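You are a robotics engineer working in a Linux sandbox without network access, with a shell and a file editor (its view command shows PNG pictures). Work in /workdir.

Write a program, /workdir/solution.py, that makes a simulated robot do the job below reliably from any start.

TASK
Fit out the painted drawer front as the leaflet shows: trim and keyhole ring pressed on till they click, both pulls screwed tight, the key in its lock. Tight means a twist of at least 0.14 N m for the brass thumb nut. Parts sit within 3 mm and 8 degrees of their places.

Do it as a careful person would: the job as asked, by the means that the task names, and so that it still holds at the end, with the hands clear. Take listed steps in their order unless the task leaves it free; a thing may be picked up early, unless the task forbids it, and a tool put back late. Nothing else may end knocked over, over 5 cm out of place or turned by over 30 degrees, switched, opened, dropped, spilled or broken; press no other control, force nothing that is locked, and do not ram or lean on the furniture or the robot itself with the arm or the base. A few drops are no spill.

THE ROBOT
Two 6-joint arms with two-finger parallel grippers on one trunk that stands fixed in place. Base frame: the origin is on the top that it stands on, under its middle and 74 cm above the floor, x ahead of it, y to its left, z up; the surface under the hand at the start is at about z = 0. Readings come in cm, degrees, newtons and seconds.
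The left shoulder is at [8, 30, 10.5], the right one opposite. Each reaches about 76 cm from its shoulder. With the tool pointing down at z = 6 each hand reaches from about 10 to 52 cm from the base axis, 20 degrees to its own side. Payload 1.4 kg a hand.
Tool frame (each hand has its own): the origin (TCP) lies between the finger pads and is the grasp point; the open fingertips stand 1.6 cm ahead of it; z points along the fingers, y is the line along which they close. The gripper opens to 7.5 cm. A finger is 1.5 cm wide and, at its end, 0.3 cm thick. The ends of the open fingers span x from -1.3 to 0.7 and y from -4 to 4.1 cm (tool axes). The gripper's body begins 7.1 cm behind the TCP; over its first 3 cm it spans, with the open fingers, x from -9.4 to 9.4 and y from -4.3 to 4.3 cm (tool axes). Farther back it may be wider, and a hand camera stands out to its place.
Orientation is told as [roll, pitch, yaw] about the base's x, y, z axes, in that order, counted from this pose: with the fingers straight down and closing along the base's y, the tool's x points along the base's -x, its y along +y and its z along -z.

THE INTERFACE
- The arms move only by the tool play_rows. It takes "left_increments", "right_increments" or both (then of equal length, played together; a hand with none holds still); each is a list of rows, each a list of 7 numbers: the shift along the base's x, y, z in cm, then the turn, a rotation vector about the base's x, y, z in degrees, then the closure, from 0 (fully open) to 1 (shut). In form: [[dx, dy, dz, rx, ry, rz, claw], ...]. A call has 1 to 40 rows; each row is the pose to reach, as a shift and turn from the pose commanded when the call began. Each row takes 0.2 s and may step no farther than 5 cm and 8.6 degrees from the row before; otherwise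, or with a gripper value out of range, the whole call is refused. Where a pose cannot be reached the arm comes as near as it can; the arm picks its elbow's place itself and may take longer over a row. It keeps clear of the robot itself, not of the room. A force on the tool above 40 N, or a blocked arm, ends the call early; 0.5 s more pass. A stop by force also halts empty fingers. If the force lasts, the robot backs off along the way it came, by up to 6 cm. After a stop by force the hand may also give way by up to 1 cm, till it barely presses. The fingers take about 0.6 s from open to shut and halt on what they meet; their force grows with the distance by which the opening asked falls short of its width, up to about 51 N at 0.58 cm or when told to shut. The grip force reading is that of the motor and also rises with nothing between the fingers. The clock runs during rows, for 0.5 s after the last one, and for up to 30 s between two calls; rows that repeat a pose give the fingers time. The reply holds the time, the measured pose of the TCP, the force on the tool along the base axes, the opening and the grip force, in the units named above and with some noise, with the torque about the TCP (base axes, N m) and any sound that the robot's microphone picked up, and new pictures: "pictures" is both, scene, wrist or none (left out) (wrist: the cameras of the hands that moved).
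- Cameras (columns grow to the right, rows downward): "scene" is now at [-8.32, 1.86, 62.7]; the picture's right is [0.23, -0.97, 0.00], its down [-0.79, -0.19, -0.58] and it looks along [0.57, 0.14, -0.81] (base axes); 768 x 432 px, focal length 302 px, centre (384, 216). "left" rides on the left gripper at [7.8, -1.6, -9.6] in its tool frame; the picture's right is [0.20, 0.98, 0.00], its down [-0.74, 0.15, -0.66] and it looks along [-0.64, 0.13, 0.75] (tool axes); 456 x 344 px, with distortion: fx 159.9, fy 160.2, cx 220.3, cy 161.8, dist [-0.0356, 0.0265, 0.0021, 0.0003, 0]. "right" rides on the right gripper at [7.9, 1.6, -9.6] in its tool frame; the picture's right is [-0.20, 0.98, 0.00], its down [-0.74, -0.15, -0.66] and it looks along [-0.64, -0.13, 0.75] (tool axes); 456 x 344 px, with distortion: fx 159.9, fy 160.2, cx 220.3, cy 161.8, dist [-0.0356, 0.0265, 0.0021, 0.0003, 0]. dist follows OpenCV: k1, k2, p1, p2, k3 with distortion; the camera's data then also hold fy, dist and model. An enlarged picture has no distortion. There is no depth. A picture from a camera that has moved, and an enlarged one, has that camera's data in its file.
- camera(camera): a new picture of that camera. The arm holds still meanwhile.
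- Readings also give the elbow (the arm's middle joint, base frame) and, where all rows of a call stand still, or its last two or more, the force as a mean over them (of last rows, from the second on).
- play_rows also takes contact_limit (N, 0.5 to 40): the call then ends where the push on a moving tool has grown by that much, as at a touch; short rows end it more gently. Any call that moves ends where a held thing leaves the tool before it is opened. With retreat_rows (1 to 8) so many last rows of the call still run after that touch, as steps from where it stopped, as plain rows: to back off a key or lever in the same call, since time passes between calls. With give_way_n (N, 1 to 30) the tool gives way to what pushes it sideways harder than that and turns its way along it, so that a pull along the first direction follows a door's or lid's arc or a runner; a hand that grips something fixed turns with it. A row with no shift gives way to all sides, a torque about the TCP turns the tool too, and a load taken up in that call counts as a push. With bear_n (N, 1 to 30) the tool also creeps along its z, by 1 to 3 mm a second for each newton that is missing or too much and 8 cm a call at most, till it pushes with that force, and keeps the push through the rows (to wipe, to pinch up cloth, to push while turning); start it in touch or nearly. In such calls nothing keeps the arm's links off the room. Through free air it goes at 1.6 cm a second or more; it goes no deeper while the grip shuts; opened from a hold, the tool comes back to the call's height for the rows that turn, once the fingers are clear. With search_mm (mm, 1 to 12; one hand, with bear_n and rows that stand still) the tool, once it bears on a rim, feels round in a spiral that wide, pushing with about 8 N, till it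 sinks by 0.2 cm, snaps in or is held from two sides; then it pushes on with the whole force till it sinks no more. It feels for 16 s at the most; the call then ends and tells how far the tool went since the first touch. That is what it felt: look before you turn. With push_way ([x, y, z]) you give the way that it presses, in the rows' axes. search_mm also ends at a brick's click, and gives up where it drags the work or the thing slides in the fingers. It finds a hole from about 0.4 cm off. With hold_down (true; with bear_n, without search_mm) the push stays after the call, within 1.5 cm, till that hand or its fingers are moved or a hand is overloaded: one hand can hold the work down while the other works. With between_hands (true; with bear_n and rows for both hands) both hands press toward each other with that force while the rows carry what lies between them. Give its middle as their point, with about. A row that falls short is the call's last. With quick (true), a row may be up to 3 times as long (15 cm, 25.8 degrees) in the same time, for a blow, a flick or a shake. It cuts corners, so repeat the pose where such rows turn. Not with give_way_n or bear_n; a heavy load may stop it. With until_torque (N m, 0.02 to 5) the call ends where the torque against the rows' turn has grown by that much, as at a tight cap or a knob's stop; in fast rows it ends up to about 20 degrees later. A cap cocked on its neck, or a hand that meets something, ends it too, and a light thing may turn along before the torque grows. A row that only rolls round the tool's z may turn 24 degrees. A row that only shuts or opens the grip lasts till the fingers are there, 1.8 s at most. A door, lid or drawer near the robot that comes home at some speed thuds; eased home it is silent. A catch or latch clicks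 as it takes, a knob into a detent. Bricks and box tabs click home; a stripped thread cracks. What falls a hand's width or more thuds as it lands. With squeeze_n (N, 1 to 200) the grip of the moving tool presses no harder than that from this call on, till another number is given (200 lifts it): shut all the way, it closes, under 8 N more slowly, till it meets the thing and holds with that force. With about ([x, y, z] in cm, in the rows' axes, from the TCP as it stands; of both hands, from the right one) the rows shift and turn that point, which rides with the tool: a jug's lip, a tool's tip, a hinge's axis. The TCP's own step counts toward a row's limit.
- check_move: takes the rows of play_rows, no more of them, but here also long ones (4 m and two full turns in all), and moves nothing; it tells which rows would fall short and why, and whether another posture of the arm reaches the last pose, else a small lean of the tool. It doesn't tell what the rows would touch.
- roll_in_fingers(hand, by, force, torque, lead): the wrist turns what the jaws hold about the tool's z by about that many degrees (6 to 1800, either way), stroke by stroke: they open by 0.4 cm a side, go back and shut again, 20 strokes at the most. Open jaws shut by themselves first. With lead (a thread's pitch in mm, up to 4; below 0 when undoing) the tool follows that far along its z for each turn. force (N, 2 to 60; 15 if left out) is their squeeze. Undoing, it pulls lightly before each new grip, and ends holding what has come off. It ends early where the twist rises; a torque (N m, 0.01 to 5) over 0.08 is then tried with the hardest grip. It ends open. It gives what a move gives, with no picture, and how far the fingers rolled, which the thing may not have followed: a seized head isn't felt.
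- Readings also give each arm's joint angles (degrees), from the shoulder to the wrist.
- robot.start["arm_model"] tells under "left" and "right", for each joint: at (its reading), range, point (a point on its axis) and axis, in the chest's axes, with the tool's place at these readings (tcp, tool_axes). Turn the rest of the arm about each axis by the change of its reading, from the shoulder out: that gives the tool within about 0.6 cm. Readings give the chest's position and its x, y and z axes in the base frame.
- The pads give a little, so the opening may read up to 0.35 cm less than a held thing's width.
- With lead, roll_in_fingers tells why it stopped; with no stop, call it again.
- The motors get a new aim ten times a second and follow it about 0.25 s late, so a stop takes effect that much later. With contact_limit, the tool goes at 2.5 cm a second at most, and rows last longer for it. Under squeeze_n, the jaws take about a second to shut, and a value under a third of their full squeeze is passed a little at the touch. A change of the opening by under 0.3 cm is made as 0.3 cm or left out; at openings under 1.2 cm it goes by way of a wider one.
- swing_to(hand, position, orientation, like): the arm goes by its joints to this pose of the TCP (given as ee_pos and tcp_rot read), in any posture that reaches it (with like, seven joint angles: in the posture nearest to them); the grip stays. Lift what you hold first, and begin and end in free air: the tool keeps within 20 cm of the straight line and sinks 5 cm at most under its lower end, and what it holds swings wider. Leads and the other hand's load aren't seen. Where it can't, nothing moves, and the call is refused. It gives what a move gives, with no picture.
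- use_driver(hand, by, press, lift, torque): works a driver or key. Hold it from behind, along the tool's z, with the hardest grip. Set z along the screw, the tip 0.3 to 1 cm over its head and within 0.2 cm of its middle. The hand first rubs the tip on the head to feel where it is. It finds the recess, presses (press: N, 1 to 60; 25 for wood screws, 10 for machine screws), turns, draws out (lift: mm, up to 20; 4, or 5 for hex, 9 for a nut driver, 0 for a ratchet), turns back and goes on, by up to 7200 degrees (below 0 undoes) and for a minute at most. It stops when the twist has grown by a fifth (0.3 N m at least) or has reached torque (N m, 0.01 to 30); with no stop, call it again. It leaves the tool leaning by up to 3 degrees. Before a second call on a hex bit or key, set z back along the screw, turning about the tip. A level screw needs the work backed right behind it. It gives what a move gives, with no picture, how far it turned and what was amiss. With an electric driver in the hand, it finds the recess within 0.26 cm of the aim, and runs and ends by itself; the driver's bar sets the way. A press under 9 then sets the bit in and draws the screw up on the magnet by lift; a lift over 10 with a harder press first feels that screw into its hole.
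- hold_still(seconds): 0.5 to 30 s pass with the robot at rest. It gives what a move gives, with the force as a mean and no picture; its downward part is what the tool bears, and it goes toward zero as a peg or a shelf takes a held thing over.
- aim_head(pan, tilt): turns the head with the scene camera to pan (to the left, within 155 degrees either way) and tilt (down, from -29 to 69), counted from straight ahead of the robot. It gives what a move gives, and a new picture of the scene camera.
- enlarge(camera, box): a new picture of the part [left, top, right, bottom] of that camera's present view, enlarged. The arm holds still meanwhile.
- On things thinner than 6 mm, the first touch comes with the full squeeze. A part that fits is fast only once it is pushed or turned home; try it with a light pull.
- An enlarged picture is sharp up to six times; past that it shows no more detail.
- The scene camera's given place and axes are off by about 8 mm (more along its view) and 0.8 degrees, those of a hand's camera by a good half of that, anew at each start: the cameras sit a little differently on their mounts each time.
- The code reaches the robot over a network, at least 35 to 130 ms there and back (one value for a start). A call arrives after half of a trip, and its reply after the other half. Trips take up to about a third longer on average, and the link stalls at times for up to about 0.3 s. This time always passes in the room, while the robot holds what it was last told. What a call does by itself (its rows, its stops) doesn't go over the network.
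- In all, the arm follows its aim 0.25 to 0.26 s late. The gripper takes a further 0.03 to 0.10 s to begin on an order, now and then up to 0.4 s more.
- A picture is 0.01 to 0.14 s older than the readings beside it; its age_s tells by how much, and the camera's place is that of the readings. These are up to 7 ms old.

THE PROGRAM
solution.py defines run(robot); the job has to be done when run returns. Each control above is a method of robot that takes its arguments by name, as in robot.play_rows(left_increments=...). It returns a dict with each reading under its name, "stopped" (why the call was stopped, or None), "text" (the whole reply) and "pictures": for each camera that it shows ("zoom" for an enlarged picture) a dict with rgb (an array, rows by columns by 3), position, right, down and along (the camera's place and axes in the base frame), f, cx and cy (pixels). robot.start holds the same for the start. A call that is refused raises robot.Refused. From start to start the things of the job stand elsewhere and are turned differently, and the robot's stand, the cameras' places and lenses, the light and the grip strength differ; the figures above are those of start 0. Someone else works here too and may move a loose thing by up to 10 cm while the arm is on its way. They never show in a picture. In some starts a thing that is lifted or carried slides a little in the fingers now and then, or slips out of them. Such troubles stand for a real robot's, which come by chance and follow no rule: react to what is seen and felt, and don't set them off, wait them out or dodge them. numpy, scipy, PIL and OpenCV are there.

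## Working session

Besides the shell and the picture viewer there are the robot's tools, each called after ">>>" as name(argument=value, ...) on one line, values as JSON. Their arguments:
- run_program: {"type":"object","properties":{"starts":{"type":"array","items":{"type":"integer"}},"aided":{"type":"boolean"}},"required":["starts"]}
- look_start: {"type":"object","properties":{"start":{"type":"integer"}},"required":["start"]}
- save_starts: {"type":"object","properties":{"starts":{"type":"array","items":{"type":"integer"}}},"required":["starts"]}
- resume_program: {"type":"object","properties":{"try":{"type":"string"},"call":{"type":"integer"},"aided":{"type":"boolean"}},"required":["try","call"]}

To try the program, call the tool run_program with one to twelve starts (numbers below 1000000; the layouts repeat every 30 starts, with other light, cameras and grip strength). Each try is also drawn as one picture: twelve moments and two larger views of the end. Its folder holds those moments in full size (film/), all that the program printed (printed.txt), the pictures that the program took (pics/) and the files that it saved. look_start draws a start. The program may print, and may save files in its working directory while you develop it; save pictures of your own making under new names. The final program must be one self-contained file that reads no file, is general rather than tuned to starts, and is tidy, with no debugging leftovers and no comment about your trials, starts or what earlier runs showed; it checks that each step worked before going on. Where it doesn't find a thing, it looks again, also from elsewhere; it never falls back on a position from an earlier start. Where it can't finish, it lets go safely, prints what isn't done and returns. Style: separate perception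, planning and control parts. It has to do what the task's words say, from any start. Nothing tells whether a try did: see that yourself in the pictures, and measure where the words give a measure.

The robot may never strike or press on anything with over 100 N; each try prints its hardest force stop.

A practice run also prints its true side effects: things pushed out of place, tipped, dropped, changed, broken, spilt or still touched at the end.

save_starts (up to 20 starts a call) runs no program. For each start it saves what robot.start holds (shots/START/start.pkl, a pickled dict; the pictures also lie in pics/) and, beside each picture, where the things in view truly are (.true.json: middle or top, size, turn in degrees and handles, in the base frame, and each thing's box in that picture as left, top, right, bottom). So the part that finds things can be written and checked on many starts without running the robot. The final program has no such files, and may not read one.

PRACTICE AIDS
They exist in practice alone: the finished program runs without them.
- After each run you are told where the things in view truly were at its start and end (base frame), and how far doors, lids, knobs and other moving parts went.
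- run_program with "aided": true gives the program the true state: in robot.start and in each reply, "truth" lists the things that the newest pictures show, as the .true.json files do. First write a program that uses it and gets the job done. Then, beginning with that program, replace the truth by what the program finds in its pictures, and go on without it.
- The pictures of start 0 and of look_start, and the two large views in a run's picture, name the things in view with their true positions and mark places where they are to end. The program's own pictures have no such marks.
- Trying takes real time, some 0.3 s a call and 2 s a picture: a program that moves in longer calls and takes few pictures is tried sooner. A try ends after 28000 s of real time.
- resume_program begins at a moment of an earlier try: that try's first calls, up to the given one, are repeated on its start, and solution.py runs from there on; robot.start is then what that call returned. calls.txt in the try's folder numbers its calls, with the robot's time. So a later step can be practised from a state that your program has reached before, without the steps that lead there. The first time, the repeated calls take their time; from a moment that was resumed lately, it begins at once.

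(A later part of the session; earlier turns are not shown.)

```bash
cd /workdir && cat src/p35*.py src/p55*.py src/p65*.py
```

```text
# ======================================================================================
# Perception: finding the kit and its loose parts
# ======================================================================================

# The tones of the parts' materials, how widely they scatter, and the materials that have them.
LOOKS = [((0.28, 1.0, 2.35), (0.07, 0.22, 0.17), ("brass", "brass_face", "bore", "gold", "orange")),
         ((0.29, 0.41, 2.05), (0.06, 0.1, 0.17), ("walnut", "walnut_side")),
         ((-0.7, -0.18, 2.3), (0.2, 0.2, 0.18), ("teal", "teal_side")),
         ((0.08, 0.18, 2.36), (0.04, 0.09, 0.1), ("key", "key_face"))]
LOOK_OF = np.array([next((i for i, look in enumerate(LOOKS) if name in look[2]), -1) for name in MATERIALS])
GROUND_SCATTER = np.array([0.035, 0.08, 0.13], np.float32)
SEARCHED = rectangle(30, 55, (5, 0))


def within(points, outline):
    return np.all((points[..., :2] > outline.min(axis=0)) & (points[..., :2] < outline.max(axis=0)), axis=-1)


def in_holder(kind, pose):
    return kind is KEY and np.linalg.norm(pose[:3, 3] - KEY_IN_HOLDER[:3, 3]) < 1


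def find_kit(view):
    """The fit of the kit to a view given in the base frame, by way of the board's paint."""
    cell, half = 0.5, 140
    places = np.dstack([*(np.indices((2 * half, 2 * half)) - half) * cell + [[[30]], [[0]]],
                        np.full((2 * half, 2 * half), -TABLE_LEVEL)])
    pixels = view.project(places)
    warmth = tones(view.sample(pixels))[..., :2].sum(axis=2)
    painted = (warmth > np.median(warmth) + 0.7) & view.inside(pixels)
    guesses = []
    for yaw in range(-45, 46, 3):
        stencil = np.zeros((121, 121), np.float32)
        corners = apply(flat_pose(0, 0, 0, yaw), at_height(BOARD_OUTLINE, 0))[:, 1::-1] / cell + 60
        cv2.fillPoly(stencil, [np.round(corners).astype(np.int32)], 1)
        stencil = 2 * stencil - cv2.dilate(stencil, np.ones((9, 9)))
        cover = cv2.filter2D(painted.astype(np.float32), -1, stencil, borderType=cv2.BORDER_CONSTANT)
        guesses.append((cover.max(), flat_pose(*places.reshape(-1, 3)[cover.argmax()], yaw)))
    guess = max(guesses, key=lambda guess: guess[0])[1]
    return fit_shape([view], KIT, guess, spread(np.array([1.5, 1.5, 0.8]), np.array([0.8, 0.8, 2])), 9, enough=0.8, tries=12)


def find_leaflet(view):
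    """The pose of the leaflet that stands behind the sheet, by the brightness of its margin."""
    along, ends = np.linspace(0.05, 0.95, 10), np.ones(10)
    shares, widths = np.r_[along, along, ends, 0 * ends], np.r_[ends, -ends, 2 * along - 1, 2 * along - 1]
    outward = leaflet_points(np.repeat([0, 0, 1, -1], 10) / 60, np.repeat([1, -1, 0, 0], 10) / 42)
    places = np.array(list(itertools.product(np.arange(23.5, 36, 0.4), np.arange(-25, 25, 0.5), [TABLE_LEVEL])))
    guesses = []
    for yaw in range(-10, 11, 2):
        inner, outer = (view.project(places[:, None] + apply(flat_pose(0, 0, 0, yaw), leaflet_points(shares, widths) + side * outward))
                        for side in SIGNS[::-1])
        steps = np.clip(tones(view.sample(inner))[..., 2] - tones(view.sample(outer))[..., 2], -0.1, 0.1)
        scores = (steps * view.inside(outer)).sum(axis=1)
        guesses.append((scores.max(), flat_pose(*places[scores.argmax()], yaw)))
    return max(guesses, key=lambda guess: guess[0])[1]


def smooth_field(places, values, scatter):
    """A polynomial function of place through most of the values."""
    x, y = ((places[:, :2] - places[:, :2].mean(axis=0)) / (places[:, :2].std(axis=0) + 2)).T.astype(np.float32)
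    terms = np.stack([np.ones_like(x), x, y, x * x, x * y, y * y, x ** 3, x ** 4], axis=1)
    middle, some = np.median(values, axis=0), slice(None, None, len(x) // 2000 + 1)
    factors = np.zeros((8, 3))
    for width in (8, 5, 3, 2, 1.5, 1.5):
        misses = (values[some] - middle - terms[some] @ factors) / (scatter * width)
        weighted = terms[some] / (1 + (misses ** 2).sum(axis=1, keepdims=True)) ** 2
        factors = np.linalg.solve(weighted.T @ terms[some] + 2 * np.eye(8), weighted.T @ (values[some] - middle))
    return middle + terms @ factors.astype(np.float32)


class Finder:
    """Finds the parts that a view shows besides the known scenery and the bodies of the robot."""

    def __init__(self, view, scenery, relief, robot):
        self.view, self.scenery, self.relief, self.robot = view, [(scenery, np.eye(4))], relief, robot
        self.coarse = coarse = view.halved() if view.focal > 250 else view
        drawing = Drawing(coarse, self.scenery + robot)
        materials, self.levels = drawing.material_map(), drawing.level_map()
        self.places = coarse.on_level(np.dstack(np.indices(materials.shape)[::-1]) + 0.5, self.levels[..., None])
        tone = tones(coarse.smooth)
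        sheet = materials == MATERIALS.index("sheet")
        if sheet.sum() > 200:
            tone += tones(COLOURS["sheet"]) - np.median(tone[sheet], axis=0)
        self.table = materials == MATERIALS.index("table")
        self.strangeness = np.full(materials.shape, np.nan, np.float32)
        for name in (*GROUNDS, "ply_edge", "block_side", "paint_side"):
            shown = materials == MATERIALS.index(name)
            usual = shown & within(self.places, rectangle(24, 49, (3, 0)))
            if usual.sum() > 30:
                field = smooth_field(self.places[usual], tone[usual], GROUND_SCATTER)
                expected = np.tile(np.median(field, axis=0), (shown.sum(), 1))
                expected[usual[shown]] = field
                self.strangeness[shown] = np.linalg.norm((tone[shown] - expected) / GROUND_SCATTER, axis=1)
        self.odds = np.array([np.minimum(self.strangeness, 4.0) - np.linalg.norm((tone - np.float32(mean)) / np.float32(scatter), axis=2)
                              for mean, scatter, _ in LOOKS])
        self.odds = np.clip(np.nan_to_num(self.odds) / 1.5, -1, 1)
        borders = cv2.morphologyEx(materials, cv2.MORPH_GRADIENT, np.ones((3, 3))) > 0
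        self.odds[:, borders] *= 0.45

    def clutter(self):
        """A relief of the foreign things on the table, whose height is guessed."""
        pixels = self.coarse.project(Relief.places())
        foreign = self.coarse.sample(pixels, (self.table & (self.strangeness > 2.5)).astype(np.uint8)) * self.coarse.inside(pixels)
        foreign = cv2.morphologyEx(foreign, cv2.MORPH_OPEN, Relief.brush(0.9))
        foreign = cv2.morphologyEx(foreign, cv2.MORPH_CLOSE, np.ones((31, 31)))
        relief = Relief()
        relief.heights += 4 * foreign
        return relief

    def stencils(self, kind, pose):
        """The corner of a window round the part, and for each look the pixels in it that would have it."""
        low, high = self.coarse.window(apply(pose, kind.shape.corners), 1)
        looks = LOOK_OF[Drawing(self.coarse.cropped(low, high), [(kind.shape, pose)]).material_map()]
        return low, [(look, (looks == look).astype(np.float32)) for look in np.unique(looks) if look >= 0]

    def support(self, kind, pose, reach):
        """The best shift of the part within the reach, the pixels that then speak for it, and its area."""
        low, stencils = self.stencils(kind, pose)
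        if not stencils:
            return np.zeros(2), 0, 1
        first = np.maximum(low - reach, 0)
        last = low + stencils[0][1].shape[::-1] + reach
        window = np.s_[first[1]:last[1], first[0]:last[0]]
        odds = self.odds[(slice(None), *window)]
        higher = self.levels[window] > apply(pose, kind.shape.points)[:, 2].min() + 0.5
        least = np.where(higher, -0.15, -1).astype(np.float32)
        shared = odds[[look for look, _ in stencils]].max(axis=0)
        votes = sum(cv2.matchTemplate(np.maximum((odds[look] + shared) / 2, least), stencil, cv2.TM_CCORR)
                    for look, stencil in stencils)
        _, most, _, corner = cv2.minMaxLoc(votes)
        return first + corner - low, most, sum(stencil.sum() for _, stencil in stencils)

    def guesses(self, kind, rows, columns):
        """The likeliest poses of a kind of part on a blob of pixels."""
        pixels, level = np.c_[columns, rows] + 0.5, self.levels[rows, columns].min()
        places = self.coarse.on_level(pixels, level + 0.7)
        middle, centre = places.mean(axis=0), (kind.shape.low + kind.shape.high) / 2
        along = np.linalg.eigh(np.cov(places[:, :2].T))[1][:, 1]
        reach = (np.ptp(pixels, axis=0) / 2).astype(int) + 3
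        best, step = [], 30 if kind.shape.radius < 2 else 15
        for tilt in kind.rests:
            found = []
            for yaw in np.arange(0, 360 / (kind.symmetry if tilt % 180 == 0 else 1), step):
                axes = rotation((np.degrees(np.arctan2(along[1], along[0])) + yaw) * Z_AXIS) @ rotation(tilt * Y_AXIS)
                height = level - ((kind.shape.points - centre) @ axes[2]).min()
                pose = make_pose(axes, self.coarse.on_level(pixels.mean(axis=0), height) - axes @ centre)
                shift, votes, area = self.support(kind, pose, reach)
                if area > 6 * len(pixels):
                    break
                target = self.coarse.on_level(pixels.mean(axis=0) + shift, height)
                found.append((votes / self.coarse.scale(middle) ** 2, votes / area, make_pose(axes, target - axes @ centre)))
            best += sorted(found, key=lambda guess: -guess[0])[:2 if tilt % 180 else 1 if kind.spins > 1 else 4]
        return best

    def fitted(self, kind, pose, expected=False):
        """The part of this kind that fits best near the pose. If it isn't expected there, its colours must fit too."""
        width = 0.7 * self.view.scale(pose[:3, 3])
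        view = self.view.cropped(*self.view.window(apply(pose, kind.shape.corners), width + 12))
        shift, tilt = (0.1, 1) if in_holder(kind, pose) else (0.5, 8 if tilt_of(pose) > 5 else 3)
        fit = fit_shape([view], kind.shape, pose, spread(np.array([shift, shift, 0.15]), np.array([tilt, tilt, 10])),
                        width, self.scenery, self.robot, SURE_QUALITY if expected else 0, 5)
        _, votes, area = self.support(kind, fit.pose, 0)
        quality = fit.match * (1 if expected else min(1, max(votes, 0) / area / 0.6))
        return Part(kind, fit.pose, quality, max(votes, 1) * (max(fit.match, 0.01) / self.coarse.scale(pose[:3, 3])) ** 2)

    def refitted(self, part):
        """The part as this picture shows it, if it still lies about where it was believed to."""
        poses = turns_of(KEY_IN_HOLDER, 8)[:4] if in_holder(part.kind, part.pose) else [part.pose]
        return max((self.fitted(part.kind, pose, True) for pose in poses), key=lambda fit: fit.quality)

    def explain(self, kinds, rows, columns):
        """The parts that could make a blob, the likeliest first."""
        guesses = [(*guess, kind) for kind in kinds for guess in self.guesses(kind, rows, columns) if guess[1] > 0.15]
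        most = max((guess[0] for guess in guesses), default=0)
        parts = [self.fitted(kind, landing) for area, _, pose, kind in guesses if area > 0.55 * most
                 for landing in self.relief.landings(kind.shape, pose, pose[:3, 3] - self.view.pose[:3, 3])]
        parts = [part for part in parts if part.quality > LEAST_QUALITY and self.view.shows(part.outline())]
        return sorted(parts, key=lambda part: -part.evidence)

    def strike_out(self, part, blobs):
        drawn = Drawing(self.coarse, [(part.kind.shape, part.pose)]).ids > 0
        about = cv2.dilate(drawn.astype(np.uint8), np.ones((5, 5))) > 0
        self.odds[:, drawn], self.strangeness[about], blobs[about] = 0, 0, 0

    def search(self, kinds, expected=()):
        """For each thing in view that may be one of these kinds of part, the ways to explain it."""
        looks = np.unique([LOOK_OF[MATERIALS.index(piece.material)] for kind in kinds for piece in kind.shape.pieces])
        blobs = ((self.odds[looks].max(axis=0) > 0.5) & within(self.places, SEARCHED)).astype(np.uint8)
        blobs = cv2.morphologyEx(cv2.morphologyEx(blobs, cv2.MORPH_CLOSE, np.ones((3, 3))), cv2.MORPH_OPEN, np.ones((3, 3)))
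        refits = [self.refitted(part) for part in expected]
        things = [[part] for part in refits if part.is_sure()]
        for thing in things:
            self.strike_out(thing[0], blobs)
        for _ in range(60):
            count, labels, sizes, middles = cv2.connectedComponentsWithStats(blobs)
            areas = [size / self.coarse.scale(self.places[int(row), int(column)]) ** 2
                     for size, (column, row) in zip(sizes[1:, cv2.CC_STAT_AREA], middles[1:])]
            if count < 2 or max(areas) < 1.0:
                break
            rows, columns = np.nonzero(labels == 1 + np.argmax(areas))
            parts = self.explain(kinds, rows, columns)
            if parts:
                things.append(parts)
                self.strike_out(parts[0], blobs)
            else:
                blobs[rows, columns] = 0
        for part in refits:
            same = [thing for thing in things if np.linalg.norm(thing[0].middle() - part.middle()) < 1.5]
            if not same:
                things.append([part])
            elif part.quality > LEAST_QUALITY and not part.is_sure():
                same[0][:] = sorted([*same[0], part], key=lambda other: -other.evidence)
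        return things


def survey(bench, view, robot, doubted=()):
    """Adds to the bench the parts that the view shows, and looks anew at those in doubt."""
    kinds = [kind for kind in LEAFLET_ORDER if kind is not KEY and bench.free_seats(kind)] or [KEY]
    hidden = (Drawing(view, robot).ids > 0).astype(np.uint8)
    plain = [part for part in bench.loose() if view.shows(part.outline()) and view.scale(part.middle()) > 10
             and view.sample(view.project(part.outline()[None]), hidden).mean() < 0.2]
    expected = [part for part in bench.loose() if part in doubted or part in plain and part.quality < SURE_QUALITY]
    finder = Finder(view, bench.scenery(expected), bench.relief(expected), robot)
    bench.revise(finder.search(kinds, expected), expected)
    return finder


class ArmErrors:
    """A Kalman filter for where the tool truly is, given what the motors read.

    Its state holds the arm's footing (shift and turn), and each joint's offset, sag under its load, and play.
    """
    PLAY = np.array([0.25, 0.2, 0.2, 0.3, 0.4, 0.5])
    PLAY_TRAVEL = 25.0
    USUAL_LOADS = np.array([1, 90, 45, 10, 8, 8])
    JITTER = np.diag([0.02] * 3 + [0.06] * 3) ** 2
    LOOSENING = np.diag([0.6, 0.6, 0.3] + [0] * 3 + [0.5] * 6 + [0] * 12) ** 2

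    def __init__(self, linkage, angles):
        self.linkage, self.angles = linkage, angles
        self.state = np.zeros(24)
        self.covariance = np.diag(np.r_[1.0, 1.0, 0.5, 0.4, 0.4, 1.0, [1.5] * 6, [1.2] * 6, self.PLAY] ** 2)

    def loads(self, angles):
        tool, points, axes = self.linkage.chain(angles)
        masses = [(2, 1.5, points[2]), (3, 1.0, points[3]), (6, 0.8, apply(tool, (-3.5, 0, -10)))]
        torques = sum(mass * (np.arange(6) < joints) * (np.cross(place - points, -Z_AXIS) * axes).sum(axis=1)
                      for joints, mass, place in masses)
        return torques / self.USUAL_LOADS

    def footing(self):
        foot = make_pose(position=self.linkage.points[0])
        return nudged(foot, self.state[:6]) @ inverse(foot)

    def slips(self, angles):
        """By how much the joints truly stand off these readings."""
        offsets, sags, play = self.state[6:].reshape(3, 6)
        return offsets + sags * self.loads(angles) + play

    def true_pose(self, angles):
        return self.footing() @ self.linkage.pose(angles + self.slips(angles))

    def correction(self, angles):
        """The motion that takes the pose read at these angles to the true one."""
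        return self.true_pose(angles) @ inverse(self.linkage.pose(angles))

    def angles_for(self, poses):
        """Roughly the angles to be read when the tool truly has each of the poses."""
        return self.linkage.solve(inverse(self.footing()) @ poses) - self.slips(self.angles)

    def reading_for(self, pose):
        """The pose to be read when the tool truly has this one."""
        reading = pose
        for _ in range(3):
            angles = self.linkage.solve(reading)
            reading = inverse(self.correction(self.angles if np.isnan(angles).any() else angles)) @ pose
        return reading

    def follow(self, angles):
        """The play of the joints is the less known the farther they have moved."""
        kept = np.r_[np.ones(18), np.full(6, np.exp(-np.linalg.norm(angles - self.angles) / self.PLAY_TRAVEL))]
        self.angles, self.state = angles, self.state * kept
        self.covariance = self.covariance * np.outer(kept, kept) + np.diag((1 - kept ** 2) * np.tile(self.PLAY, 4) ** 2)

    def slopes(self):
        tool, points, axes = self.linkage.chain(self.angles)
        joints = np.vstack([np.radians(np.cross(axes, tool[:3, 3] - points)).T, axes.T])
        return np.hstack([carried_to(tool[:3, 3] - points[0]), joints, joints * self.loads(self.angles), joints])

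    def doubt(self, loosened=False):
        """The covariance of the tool's pose."""
        slopes = self.slopes()
        return slopes @ (self.covariance + loosened * self.LOOSENING) @ slopes.T + self.JITTER

    def loosen(self):
        """Gives up much of what has been learnt, after a sighting that doesn't agree with it."""
        self.covariance = self.covariance + self.LOOSENING

    def learn(self, step, covariance):
        """Takes in a sighting that has moved the believed pose by the step and narrowed its doubt to the covariance."""
        doubt = self.doubt()
        gain = self.covariance @ self.slopes().T @ np.linalg.inv(doubt)
        self.state = self.state + gain @ step
        self.covariance = self.covariance - gain @ (doubt - covariance) @ gain.T


# ======================================================================================
# Control: the robot's cameras and arms
# ======================================================================================

class Setback(Exception):
    """A step hasn't worked, but may be tried again."""


class Unfinished(Exception):
    """A step can't be done."""


def camera_pose(picture):
    axes = np.transpose([picture["right"], picture["down"], picture["along"]])
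    return make_pose(Rotation.from_matrix(axes).as_matrix(), picture["position"])


def view_of(picture, pose):
    return View(picture["rgb"], picture["f"], (picture["cx"], picture["cy"]), pose)


class Link:
    """The robot's controls, its latest readings, and whether the last part pressed on has clicked."""

    def __init__(self, robot):
        self.robot, self.start, self.readings = robot, robot.start, robot.start
        self.base = np.eye(4)
        self.clicked = False

    def call(self, control, **arguments):
        try:
            reply = getattr(self.robot, control)(**arguments)
        except self.robot.Refused as refusal:
            raise Setback(f"the robot refused {control}: {refusal}") from refusal
        if "left_ee_pos" in reply:
            self.readings = reply
        for sound in re.findall("snap|click|pop", reply.get("heard") or ""):
            self.clicked = sound != "pop"
        return reply

    def picture(self, camera, low, high):
        return self.call("enlarge", camera=camera, box=[round(float(value)) for value in (*low, *high)])["pictures"]["zoom"]

    def mosaic(self, camera, lens, low, high, zoom):
        """A window of the view `lens`, put together from enlarged pictures."""
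        tile = lens.size / zoom
        counts = np.ceil((high - low) / tile - 0.05).astype(int)
        lasts = np.maximum(high - tile, 0)
        focal, centre = zoom * lens.focal, zoom * (lens.centre - low)
        rgb = np.zeros((*(zoom * (high - low))[::-1], 3), np.uint8)
        covered = np.zeros(rgb.shape[:2], np.uint8)
        for corner in itertools.product(*map(np.linspace, np.minimum(low, lasts), lasts, counts)):
            picture = self.picture(camera, corner, corner + tile)
            scale = focal / picture["f"]
            warp = np.c_[scale * np.eye(2), centre - 0.5 - scale * (np.array([picture["cx"], picture["cy"]]) - 0.5)]
            inside = cv2.warpAffine(np.ones(picture["rgb"].shape[:2], np.uint8), warp, covered.shape[::-1])
            pixels = cv2.warpAffine(picture["rgb"], warp, covered.shape[::-1], flags=cv2.INTER_CUBIC, borderMode=cv2.BORDER_REPLICATE)
            fresh = (inside > 0) | (cv2.dilate(inside, np.ones((25, 25))) > covered)
            rgb[fresh] = pixels[fresh]
            covered |= inside
        return View(rgb, focal, centre, lens.pose)


class Head:
    TILT = 56

    def __init__(self, link):
        self.link = link

    def aim(self, pan):
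        picture = self.link.call("aim_head", pan=float(pan), tilt=self.TILT)["pictures"]["scene"]
        return view_of(picture, self.link.base @ camera_pose(picture))

    def find_kit(self):
        """The kit's pose in the base frame."""
        picture = self.link.start["pictures"]["scene"]
        fits = []
        for view in itertools.chain([view_of(picture, camera_pose(picture))], map(self.aim, (0, 30, -30, 60, -60))):
            fits.append(find_kit(view))
            if fits[-1].match > 0.6:
                break
        best = max(fits, key=lambda fit: fit.match)
        if best.match < 0.35:
            raise Setback("the drawer front isn't in sight")
        return flat_pose(*best.pose[:2, 3], -TABLE_LEVEL, yaw_of(best.pose))

    def overview(self, scenery, robot):
        """A wide view and an enlarged one of the kit and the table round it, in the kit frame."""
        x, y, _ = inverse(self.link.base)[:3, 3]
        lens = self.aim(np.degrees(np.arctan2(y, x + 8)))
        view = self.link.mosaic("scene", lens, *lens.window(at_height(rectangle(26, 52, (6, 0)), TABLE_LEVEL), 0), 3)
        for coarse in (view.halved(), view):
            fit = fit_shape([coarse], scenery, np.eye(4), spread(0.8, 0.8), 14, in_front=robot, enough=0.6)
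            lens.pose = view.pose = inverse(fit.pose) @ view.pose
        return lens, view
```

```bash
cd /workdir && cat dev/harness.py && cat dev/build.py dev/sub.py dev/tr.sh dev/sb.sh && sed -n 150,310p src/p30*.py
```

```text
"""Tracing, checkpoints and replay for development runs. install(globals(), ...) wraps the program."""
import pickle, time, sys, io, os, traceback, resource, functools, glob
import numpy as np, cv2
np.set_printoptions(precision=2,suppress=True,linewidth=200)
class Rec:
    def __init__(s,robot,n=0):
        s.r=robot; s.start=robot.start; s.Refused=robot.Refused; s.n=n; s.f=open('log.pkl','wb'); s.t=robot.start.get('t',0); s.deadline=1e99
        pickle.dump((0,'start',{},robot.start),s.f)
    def __getattr__(s,name):
        f=getattr(s.r,name)
        def g(**k):
            t=time.time(); s.n+=1
            if t>s.deadline: raise Done
            try: o=f(**k)
            except s.Refused as e:
                pickle.dump((s.n,name,k,{'refused':str(e)}),s.f); raise
            c={a:b for a,b in o.items() if a!='text'}; c['_wall']=time.time()-t
            c['pictures']={a:{x:y for x,y in b.items() if x!='rgb'} for a,b in o.get('pictures',{}).items()}
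            pickle.dump((s.n,name,k,c),s.f); s.f.flush(); s.t=o.get('t',s.t)
            return o
        return g
def read_log(folder):
    out=[]
    with open(folder+'/log.pkl','rb') as f:
        while True:
            try: out.append(pickle.load(f))
            except Exception: return out
@functools.lru_cache(None)
def picture_files(folder):
    L=read_log(folder); calls=[e[0] for e in L[1:] if e[3].get('pictures')]
    files=sorted((f for f in glob.glob(folder+'/pics/*.png') if not os.path.basename(f).startswith('000')),key=lambda f:int(os.path.basename(f).split('_')[0]))
    return dict(zip(calls[::-1],files[::-1])) if len(files)>len(calls)+3 else dict(zip(calls,files))
def registry(G):
    R={'KEY_IN_HOLDER':G['KEY_IN_HOLDER']}
    for k in G['LEAFLET_ORDER']:
        R['kind '+k.name]=k
        for i,s in enumerate(k.seats): R[f'seat {k.name} {i}']=s
    for n,v in G.items():
        if isinstance(v,type) and v.__module__==G['Job'].__module__: R['class '+n]=v
    return R
def freeze(G,job,path):
    R={id(v):n for n,v in registry(G).items()}; R[id(job.head.link.robot)]='robot'; R[id(job.bench.made)]='made'
    def enc(o,memo):
        if id(o) in R: return ('ref',R[id(o)])
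        if id(o) in memo: return ('old',memo[id(o)])
        if id(type(o)) in R:
            memo[id(o)]=i=len(memo); return ('obj',i,R[id(type(o))],{k:enc(v,memo) for k,v in vars(o).items() if k not in('smooth','widened')})
        if isinstance(o,dict) and 'text' not in o: return ('dict',{k:enc(v,memo) for k,v in o.items()})
        if isinstance(o,list): return ('list',[enc(v,memo) for v in o])
        return ('raw',o)
    pickle.dump(enc(job,{}),open(path,'wb'))
def thaw(G,path,robot):
    R=registry(G); R['robot']=robot; R['made']={}; memo={}
    def dec(e):
        if e[0]=='ref': return R[e[1]]
        if e[0]=='old': return memo[e[1]]
        if e[0]=='obj':
            o=memo[e[1]]=object.__new__(R[e[2]]); o.__dict__.update({k:dec(v) for k,v in e[3].items()})
            if e[2]=='class Relief': o.widened={}
            return o
        if e[0]=='dict': return {k:dec(v) for k,v in e[1].items()}
        if e[0]=='list': return [dec(v) for v in e[1]]
        return e[1]
    return dec(pickle.load(open(path,'rb')))
def trace(G,rec,out,checkpoints=True):
    t0=time.time(); sb=G['step_between']; last={}
    def say(*a): print(f'{rec.n:4d} {rec.t:6.0f} {time.time()-t0:5.0f}',*a,file=out,flush=True)
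    def P(T): return f"{T[:3,3]} y{G['yaw_of'](T):.0f} t{G['tilt_of'](T):.0f}"
    def tool(T): return f"{T[:3,3]} y{G['yaw_of'](T@G['make_pose'](G['FINGERS_DOWN'])):.0f} l{180-G['tilt_of'](T):.0f}"
    def part(p): return f'{p.kind.name} {P(p.pose)} q{p.quality:.2f}'
    def wrap(cls,name,after=None,before=None):
        owner=G[cls] if cls else None; f=getattr(owner,name) if cls else G[name]
        @functools.wraps(f)
        def g(*a,**k):
            b=before(*a,**k) if before else None
            r=f(*a,**k)
            if after: after(r,b,*a,**k)
            return r
        setattr(owner,name,g) if cls else G.__setitem__(name,g)
    def F(arm): return f"F{np.array(arm.read('contact_force'))} M{np.array(arm.read('moment'))} gap{arm.gap()} g{arm.read('grasp_force')} s{arm.strain()}"
    wrap(None,'fit_shape',lambda r,b,*a,**k: last.update(fit=r))
    wrap('Head','find_kit',lambda r,b,s: say('kit',P(r),'m%.2f'%last['fit'].match))
    wrap('Head','overview',lambda r,b,*a: say('overview m%.2f'%last['fit'].match,r[1].size))
    wrap(None,'find_leaflet',lambda r,b,v: say('leaflet',P(r)))
    wrap(None,'survey',lambda r,b,bench,*a,**k: say('survey:',*['\n       '+part(p) for p in bench.loose() if p not in b],'\n       lost:',[p.kind.name for p in b if p not in bench.parts],'known',len(bench.loose())),lambda bench,*a,**k: list(bench.parts))
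    wrap('Arm','calibrate',lambda r,b,s,*a: say('calibrate',s.side,s.mount[:3,3],'m%.2f'%last['fit'].match))
    wrap('Arm','locate',lambda r,b,s,*a: last.update(loc=f"loc{sb(b,s.pose())} m{last['fit'].match:.2f}"+('' if r else ' LOST')),lambda s,*a: s.pose())
    wrap('Hand','look',lambda r,b,s,points=None: points is None and say('  look',last['loc']))
    wrap('Hand','measure',lambda r,b,s,p: say('  measure',last['loc'],'->',part(r[0]),'d',sb(p.pose,r[0].pose)))
    wrap('Hand','watch',lambda r,b,s,goal=None: say('  watch',last['loc'],'dH',sb(s.arm.pose()@b,s.held_pose()),'m%.2f/%.2f'%(last['grip1'],last.pop('grip5',0)),*(['err',sb(goal,s.held_pose())] if goal is not None else [])),lambda s,*a: s.grip)
    wrap('Hand','travel',lambda r,b,s,q: say(' travel',s.arm.side,tool(s.arm.pose()),'miss',sb(s.arm.errors.true_pose(q),s.arm.pose())[:3],'%.0fs'%(rec.t-b)),lambda *a: rec.t)
    wrap('Job','plan',lambda m,b,s,p: say('plan',part(p),m.side,'cost %.1f'%m.cost,'take',tool(m.tool()),'->','seat' if m.seat is not None else 'STOP',P(m.goal),tool(m.goal@m.grasp),'%.1fs'%(time.process_time()-b)),lambda *a: time.process_time())
    wrap('Job','search_near',None,lambda s,p: say('search_near',p))
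    wrap('Arm','set_gap',lambda r,b,s,g: say('  set_gap %.2f'%g,tool(s.pose()),F(s)))
    wrap('Arm','feel_for_hole',lambda r,b,s: say('  FEEL',sb(b,s.pose()),F(s),{k:v for k,v in s.link.readings.items() if not k.startswith(('left','right','chest','head','t','pic'))}),lambda s: s.pose())
    wrap('Arm','press',lambda r,b,s,f: say('  press',f,'clicked',s.link.clicked,sb(b,s.pose())[:3],F(s)),lambda s,f: s.pose())
    wrap('Hand','sink',lambda r,b,s,goal,d: say('  sink',sb(goal,s.held_pose()),F(s.arm)))
    wrap('Arm','wriggle',lambda r,b,s,d: say('  wriggle',sb(b,s.pose()),F(s)),lambda s,d: s.pose())
    wrap('Hand','press_with_fingertips',None,lambda *a: say('FINGERTIPS'))
    wrap('Hand','back_off',None,lambda s: say('BACK OFF',s.arm.side,F(s.arm)))
    wrap('Arm','roll',lambda r,b,s,poses,o,**k: say('  roll',len(poses),'%.1f'%o,k,'miss',sb(poses[-1],s.pose()),F(s),r and 'STOPPED '+r[:60]))
    wrap('Arm','follow',lambda r,b,s,poses: say('  follow %.0f'%sb(poses[0],poses[-1])[5],sb(b,s.pose()),F(s)),lambda s,*a: s.pose())
    wrap('NutTurner','tighten',lambda r,b,s,t: say('  tighten',r,'idle %.2f'%s.idle))
    wrap('Hand','fit_grip',lambda r,b,s,v,g,l,t: last.update({f'grip{t}':r.match}))
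    wrap('Hand','heed_touch',lambda r,b,s,g: say('  heed',sb(b,s.held_pose())),lambda s,g: s.held_pose())
    wrap('NutTurner','caught',lambda r,b,s: say('  caught',r,sb(b,s.arm.pose())[:3],'span',s.span),lambda s: s.arm.pose())
    wrap('NutTurner','height',lambda r,b,s: say('  height %.3f'%r,'m%.2f'%last['fit'].match,last['loc']))
    def heard(r,b,s,control,**k):
        if r.get('heard') or r.get('stopped'): say('   HEARD',r.get('heard'),(r.get('stopped') or '')[:150])
    wrap('Link','call',heard)
    def begin(job,kind):
        say('=====',kind.name,'cpu %.0f rss %.0f'%(time.process_time(),resource.getrusage(0).ru_maxrss/1e3))
        if checkpoints: freeze(G,job,f'job_{rec.n}.pkl')
    wrap('Job','fit_one',None,begin)
    init=G['Setback'].__init__
    def raised(s,*a): init(s,*a); say('SETBACK',*a)
    G['Setback'].__init__=raised
    return say
def install(G,resume=None,steps=None,quiet=True,only=None,wall=None):
    real=G['run']
    def run(robot):
        cv2.setNumThreads(1)
        rec=Rec(robot,resume[1] if resume else 0); out=open('trace.txt','w'); say=trace(G,rec,out); count=[0]
        if quiet: G['print']=lambda *a: (say('PRINT',*a), count.__setitem__(0,count[0]+1) if a[0].startswith('Setback') else print(*a))
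        if steps:
            f=G['Job'].fit_one; done=[0]
            def limited(s,k):
                if done[0]>=steps: raise G['Unfinished']('the trial ends here')
                done[0]+=1; f(s,k)
            G['Job'].fit_one=limited
        t0=time.time()
        if wall:
            rec.deadline=t0+wall+420
            f2=G['Job'].carry
            def timed(s,k):
                if time.time()-t0>wall: raise G['Unfinished']('the trial ends here')
                return f2(s,k)
            G['Job'].carry=timed
        start=int(os.getcwd().split('start')[-1].split('_')[0]) if only else 0
        if only and start in only:
            K=dict(zip('LSRlrgPBNK',G['LEAFLET_ORDER']))
            def some(job):
                left=''; job.take_stock()
                for c in only[start]:
                    try: job.fit_one(K[c])
                    except G['Unfinished'] as e: say('UNFINISHED',e); left+=c
                job.withdraw(); print('left:',left)
            G['Job'].run=some
        try:
            if resume: thaw(G,f'/workdir/runs/{resume[0]}/job_{resume[1]}.pkl',rec).run()
            else: real(rec)
        except Done: say('CUT OFF'); print('cut off')
        except Exception:
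            say(traceback.format_exc()); print(traceback.format_exc()[-500:])
        print('setbacks',count[0],'t %.0f'%rec.t,'calls',rec.n,'cpu %.0f rss %.0f'%(time.process_time(),resource.getrusage(0).ru_maxrss/1e3))
    G['run']=run
class Done(BaseException): pass
class Replay:
    """Answers the program's calls from a recorded try."""
    class Refused(Exception): pass
    def __init__(s,folder,n=0,until=10**9):
        s.folder=folder; L=read_log(folder); s.start=L[0][3]; s.log={e[0]:e for e in L}; s.n=n; s.t=0; s.until=until
    def __getattr__(s,name):
        def g(**k):
            s.n+=1
            if s.n>s.until or s.n not in s.log: raise Done
            _,n,k0,o=s.log[s.n]
            if n!=name: print('diverged',s.n,n,name); raise Done
            if 'refused' in o: raise s.Refused(o['refused'])
            o=dict(o,text=''); s.t=o.get('t',s.t)
            o['pictures']={c:dict(p,rgb=cv2.imread(picture_files(s.folder)[s.n])[...,::-1].copy()) for c,p in o['pictures'].items()}
            return o
        return g
import glob,sys,types
def source(upto='p99'):
    return ''.join(open(f).read() for f in sorted(glob.glob('/workdir/src/p*.py')) if f.split('/')[-1][:3]<=upto)
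def load(upto='p99'):
    import os
    path='/tmp/sol.py'; open(path,'w').write(source(upto))
    m=types.ModuleType('sol'); m.__file__=path; sys.modules['sol']=m
    exec(compile(source(upto),path,'exec'),m.__dict__); return m
if __name__=='__main__':
    # no argument: the clean program; otherwise the arguments of harness.install, e.g. "steps=3" or "resume=('020_start1',412)" or ""
    tail=f"\n\nimport sys\nsys.path.insert(0,'/workdir/dev')\nimport harness\nharness.install(globals(),{sys.argv[1]})\n" if len(sys.argv)>1 else ''
    open('/workdir/solution.py','w').write(source()+tail)
def sub(path,a,b,n=1):
    if not path.startswith(('src','dev','/')):
        import glob; path=glob.glob(f'/workdir/src/{path}*.py')[0]
    s=open(path).read(); assert s.count(a)>=1,(path,a)
    if n==1: assert s.count(a)==1,(path,a,s.count(a))
    open(path,'w').write(s.replace(a,b))
#!/bin/bash
# tr.sh run_start from to [width]: the trace between two calls
awk -v a=$2 -v b=$3 '$1+0>=a && $1+0<=b && $1 ~ /^[0-9]+$/ && $4!="PRINT"' /workdir/runs/${1/_/_start}/trace.txt | awk '{$2="";$3="";print}' | sed -E 's/\[ /[/g; s/ \]/]/g; s/([^0-9])0\.([0-9])/\1.\2/g; s/-?0\.([] ])/0\1/g; s/stopped in row//; s/  +/ /g' | cut -c1-${4:-170}
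#!/bin/bash
# sb.sh run n: first n setbacks of each start, runs of equal ones folded
for d in /workdir/runs/$1_start${3:-*}; do echo "== ${d##*_}"; grep -E "^ *[0-9]+ +[0-9]+ +[0-9]+ (SETBACK|UNFINISHED|Trace|CUT)" $d/trace.txt | awk '{n=$1;$1="";$2="";$3="";$4=""; m=substr($0,5,70); if(m==last){printf ",%s",n} else {printf "%s%s @%s",(NR>1?"\n":""),m,n}; last=m} END{if(NR)print ""}' | head -${2:-8}; done
                continue
            pixels = view.pixels(outline)
            if cv2.contourArea(pixels.astype(np.float32), True) < 0:
                outline, pixels = outline[::-1], pixels[::-1]
            cv2.fillPoly(self.ids, [np.round((pixels - 0.5) * 16).astype(np.int32)], len(self.materials), shift=4)
            outlines.append((len(self.materials), piece.weight, outline))
            self.materials.append(MATERIALS.index(piece.material))
            self.levels.append(levels[index])
            self.planes.append(fronts[index])
        return outlines

    def material_map(self):
        return np.array(self.materials, np.uint8)[self.ids]

    def level_map(self):
        """The least height that what each pixel shows may have."""
        return np.array(self.levels, np.float32)[self.ids]

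    def edges(self, body, spacing):
        """Evenly spaced samples of a body's visible edges between different materials."""
        view, outlines = self.view, [o for o in self.outlines[body] if o[1] > 0]
        if not outlines:
            return None
        starts = np.vstack([o[2] for o in outlines])
        ends = np.vstack([np.roll(o[2], -1, axis=0) for o in outlines])
        owner = np.repeat(np.arange(len(outlines)), [len(o[2]) for o in outlines])
        run = view.pixels(ends) - view.pixels(starts)
        length = np.linalg.norm(run, axis=1) + 1e-9
        total = np.cumsum(length)
        marks = np.arange(spacing / 2, total[-1], spacing)
        index = np.searchsorted(total, marks)
        share = (1 - (total[index] - marks) / length[index])[:, None]
        near, far = (1 - share) / starts[index, 2:], share / ends[index, 2:]
        points = (near * starts[index] + far * ends[index]) / (near + far)
        normals = run[index, ::-1] * [1, -1] / length[index, None]
        pixels = view.pixels(points)
        keep = view.inside(pixels, 4)
        points, normals, pixels, owner = points[keep], normals[keep], pixels[keep], owner[index][keep]
        inner, outer = (self.ids[tuple((pixels + side * normals).astype(int).T[::-1])] for side in (-1.5, 1.8))
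        ids, materials = np.array([o[0] for o in outlines])[owner], np.array(self.materials)
        points = apply(view.pose, points)
        keep = (inner == ids) & (outer < ids) & (materials[inner] != materials[outer])
        if self.under is not None:
            planes = np.array(self.planes)[self.under.ids[tuple(pixels.astype(int).T[::-1])]]
            keep &= (points * planes[:, :3]).sum(axis=1) > planes[:, 3] - 0.4
        if not keep.any():
            return None
        return Edges(view, points[keep], pixels[keep], normals[keep], materials[inner[keep]],
                     materials[outer[keep]], np.array([o[1] for o in outlines])[owner[keep]])


@dataclass
class Edges:
    """Edge samples of a model in one view, and how far from them the picture shows its edges."""
    view: View
    points: np.ndarray
    pixels: np.ndarray
    normals: np.ndarray
    inner: np.ndarray
    outer: np.ndarray
    weights: np.ndarray
    offsets: np.ndarray = None
    strengths: np.ndarray = None

    def search(self, reach):
        """Finds, along each normal, the nearby change of colour that suits the two materials best."""
        stride = max(0.5, reach / 14)
        steps = np.arange(-np.ceil(reach / stride) - 3, np.ceil(reach / stride) + 4) * stride
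        lines = self.pixels[:, None] + steps[None, :, None] * self.normals[:, None]
        along = self.normals[:, None, ::-1] * [1, -1] * max(1.0, stride)
        colour = sum(self.view.sample(lines + side * along) for side in (-1, 0, 1)) / 3
        tone = tones(colour)
        change = tone[:, 4:] - tone[:, :-4]
        expected = CONTRASTS[self.inner, self.outer]
        size = np.linalg.norm(expected, axis=1, keepdims=True)
        unsure = size == 0
        magnitude = np.linalg.norm(change, axis=2)
        matching = np.einsum("nsk,nk->ns", change, expected / np.maximum(size, 1e-6))
        response = np.where(unsure, magnitude, np.maximum(matching, 0) ** 2 / (magnitude + 1e-6))
        middle, rows = steps[2:-2], np.arange(len(lines))
        peaks = (response[:, 1:-1] >= response[:, :-2]) & (response[:, 1:-1] > response[:, 2:])
        best = 1 + np.argmax(peaks * response[:, 1:-1] * np.exp(-0.5 * (middle[1:-1] / (0.7 * reach)) ** 2), axis=1)
        self.strengths = peaks[rows, best - 1] * response[rows, best] / np.where(unsure, 0.3, 0.6 * size)[:, 0]
        self.offsets = middle[best] + stride * self.centre_of_change(colour, best + 2)
        self.strengths *= self.view.inside(self.pixels + self.offsets[:, None] * self.normals, 2)
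        return self

    @staticmethod
    def centre_of_change(colour, index):
        """Where, counted from the index, each line of colours is half way through its change."""
        window = np.clip(index[:, None] + np.arange(-3, 4), 0, colour.shape[1] - 1)
        local = colour[np.arange(len(colour))[:, None], window]
        slope = np.maximum(np.einsum("nsk,nk->ns", np.diff(local, axis=1), local[:, -1] - local[:, 0]), 0) ** 2
        return slope @ (np.arange(6) - 2.5) / (slope.sum(axis=1) + 1e-9)

    def trust(self):
        return self.weights * np.clip((self.strengths - 0.12) / 0.4, 0, 1)

    def linearised(self, change, origin):
        """Residuals in pixels once the body has undergone a change, and their slopes for a further step."""
        view, points = self.view, apply(change, self.points)
        in_camera = apply(inverse(view.pose), points)
        residuals = ((view.pixels(in_camera) - self.pixels) * self.normals).sum(axis=1) - self.offsets
        slope = np.c_[self.normals, -(self.normals * in_camera[:, :2]).sum(axis=1) / in_camera[:, 2]]
        slope = slope * (view.focal / in_camera[:, 2:]) @ view.pose[:3, :3].T
        return residuals, np.c_[slope, np.radians(np.cross(points - origin, slope))]


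@dataclass
class Fit:
    pose: np.ndarray
    covariance: np.ndarray
    match: float = 0.0


def spread(shift, turn, axes=np.eye(3), lever=np.zeros(3)):
    """The covariance of a pose that may shift along and turn about the axes, about a point a lever away."""
    mixing = np.zeros((6, 6))
    mixing[:3, :3] = axes * shift
    mixing[3:, 3:] = axes * turn
    mixing[:3, 3:] = np.radians(np.cross(lever, mixing[3:, 3:].T)).T
    return mixing @ mixing.T


def fit_shape(views, shape, prior, covariance, width, behind=(), in_front=(), enough=0.0, tries=8):
    """Moves a shape until its edges lie on those of the views, which at first may be `width` pixels off.

    It is drawn toward the prior pose as firmly as the covariance says. Until the match is good enough,
    it is tried again from other poses round about.
    """
    grounds = [Drawing(view, behind) for view in views]
    steps = np.random.default_rng(0).multivariate_normal(np.zeros(6), covariance, tries - 1)
    fits = []
    for step in (np.zeros(6), *steps):
        fits.append(settle(grounds, shape, nudged(prior, step), prior, covariance, width / (1.5 if fits else 1), in_front))
        if fits[-1].match >= enough:
            break
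    return max(fits, key=lambda fit: fit.match)


def settle(grounds, shape, pose, prior, covariance, width, in_front):
    """One fit from a first pose, with edge searches that narrow step by step."""
    firmness = np.linalg.inv(covariance)
    finest = max(ground.view.focal for ground in grounds)
    for reach in [reach for reach in (40, 28, 20, 14, 9, 6) if reach <= width] + [4, 3, 2]:
        found = [Drawing(ground.view, [(shape, pose), *in_front], ground).edges(0, EDGE_SPACING) for ground in grounds]
        found = [edges.search(max(2.0, reach * edges.view.focal / finest)) for edges in found if edges is not None]
        if not found:
            return Fit(prior, covariance)
        drawn = inverse(pose)
        widths = np.concatenate([np.full(len(e.points), max(2.0, reach * e.view.focal / finest)) for e in found])
        trust = np.concatenate([e.trust() for e in found])
        for narrowing in (0.8, 0.6, 0.45, 0.3, 0.3):
            residuals, slopes = map(np.concatenate, zip(*(e.linearised(pose @ drawn, pose[:3, 3]) for e in found)))
            weights = trust / (1 + (residuals / (narrowing * widths)) ** 2) ** 2 / (0.45 * widths) ** 2
            normal = slopes.T @ (slopes * weights[:, None]) + firmness
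            step = np.linalg.solve(normal, firmness @ step_between(pose, prior) - slopes.T @ (weights * residuals))
            pose = nudged(pose, step)
    counted = np.concatenate([e.weights for e in found])
    match = (np.minimum(2 * trust, counted) / (1 + (residuals / 1.2) ** 4)).sum() / (counted.sum() + 1)
    return Fit(pose, np.linalg.inv(normal), match)
```

```bash
cd /workdir && grep -n "=====" runs/020_start1/trace.txt | awk '{print $2,$3,$4,$5,$6,$7,$8}' | tr '\n' ';'; echo; dev/tr.sh 020_1 95 135 210
```

```text
30 26 48 ===== long moulding cpu;72 61 123 ===== long moulding cpu;111 94 193 ===== short moulding cpu;150 128 257 ===== short moulding cpu;189 162 307 ===== rosette cpu 19;230 200 376 ===== rosette cpu 21;265 232 432 ===== rosette cpu 23;298 267 478 ===== rosette cpu 25;352 320 547 ===== left leaf cpu;398 364 616 ===== right leaf cpu;453 424 691 ===== keyhole ring cpu;490 458 745 ===== back plate cpu;522 487 780 ===== back plate cpu;560 523 820 ===== bail cpu 42;596 556 862 ===== bail cpu 44;624 584 895 ===== thumb nut cpu;741 747 1219 ===== thumb nut cpu;897 964 1673 ===== thumb nut cpu;1164 2063 ===== thumb nut cpu 97;1575 2807 ===== key cpu 162 rss;
97 watch loc[-.02 -.05 .02 -.05 0 -.13] m.92 dH [-.02 -.01 -.01 .09 .09 -.02] m.74/.75 err [.07 -.03 1.07 -.05 -.18 -.16]
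100 watch loc[0 .03 -.02 .07 .06 .06] m.92 dH [.02 .02 0 -.08 -.05 .02] m.72/.71 err [.03 .03 1.07 .1 .29 -.17]
101 sink [.18 -.15 .31 -.1 -.18 -.27] F[-.8 .8 3.2] M[.07 -.26 .06] gap1.54 g51.8 s[-.01 .06 -.19]
102 wriggle [-.02 0 -.22 -.19 .11 .18] F[-.2 .6 7.9] M[.24 .03 0] gap1.54 g51.6 s[.01 .06 -.57]
104 watch loc[-.03 .03 .03 .03 .04 .05] m.93 dH [-.02 .01 .01 .37 -.09 -.05] m.73/.74 err [.03 -.03 .12 .19 -.03 -.1]
106 HEARD snap
106 press 31 clicked True [.13 -.03 -.11] F[-1.3 3.8 16.9] M[.34 .04 .09] gap1.54 g52.3 s[-.03 .01 -1.5]
108 set_gap 2.36 [-6.82 .05 2.15] y90 l9 F[-.7 -.4 -1.3] M[-.01 .07 .01] gap2.34 g.0 s[.01 .03 .01]
111 measure loc[.05 -.07 -.01 .01 -.11 -.11] m.90 -> long moulding [-7.1 .02 0] y180 t0 q.73 d [0 .02 0 .23 -.06 -.03]
111 ===== short moulding cpu 15 rss 213
111 plan short moulding [11.01 28.99 -2.] y-90 t0 q.97 left cost 2.6 take [10.96 29. -.3] y-0 l0 -> seat [0 22.1 0] y-90 t0 [-.05 22.1 1.7] y-0 l0 .1s
112 travel left [10.94 28.67 4.79] y0 l1 miss [.04 -.19 .44] 6s
114 measure loc[-.2 .08 .01 -.01 .18 -.02] m.86 -> short moulding [10.79 29. -2.08] y-90 t2 q.96 d [-.22 .01 -.08 -1.58 .31 .04]
114 plan short moulding [10.79 29. -1.95] y-90 t2 q.96 left cost 1.1 take [10.75 29.05 -.25] y-0 l2 -> seat [0 22.1 0] y-90 t0 [-.05 22.1 1.7] y-0 l0 .0s
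117 measure loc[-.1 0 .04 .2 .09 -.03] m.83 -> short moulding [10.81 29. -2.09] y-90 t1 q.90 d [.02 0 -.14 .27 -.1 -.05]
121 set_gap .00 [10.79 29.32 -.18] y-0 l1 F[-.5 .5 4.5] M[.04 .1 0] gap1.52 g52.0 s[-.08 -.27 0]
124 watch loc[-.11 .13 .04 .03 -.23 .15] m.84 dH [.16 .17 0 -.16 -.07 -.07] m.89/.00
125 travel left [.16 21.98 4.83] y-0 l1 miss [.19 .12 .14] 2s
127 watch loc[-.23 .14 .05 -.15 .29 .08] m.81 dH [-.01 0 .03 .22 .32 -.07] m.83/.00 err [.1 .1 2.94 -.81 .36 -.23]
130 watch loc[-.08 .08 .02 .03 -.17 .01] m.85 dH [0 0 -.02 .07 -.14 0] m.89/.00 err [-.02 -.1 1.31 .08 -1.08 -.18]
133 watch loc[-.02 .01 .01 .01 -.11 .05] m.84 dH [-.02 -.01 .02 -.04 .15 .06] m.88/.00 err [-.06 -.07 1. .26 .03 .35]
```

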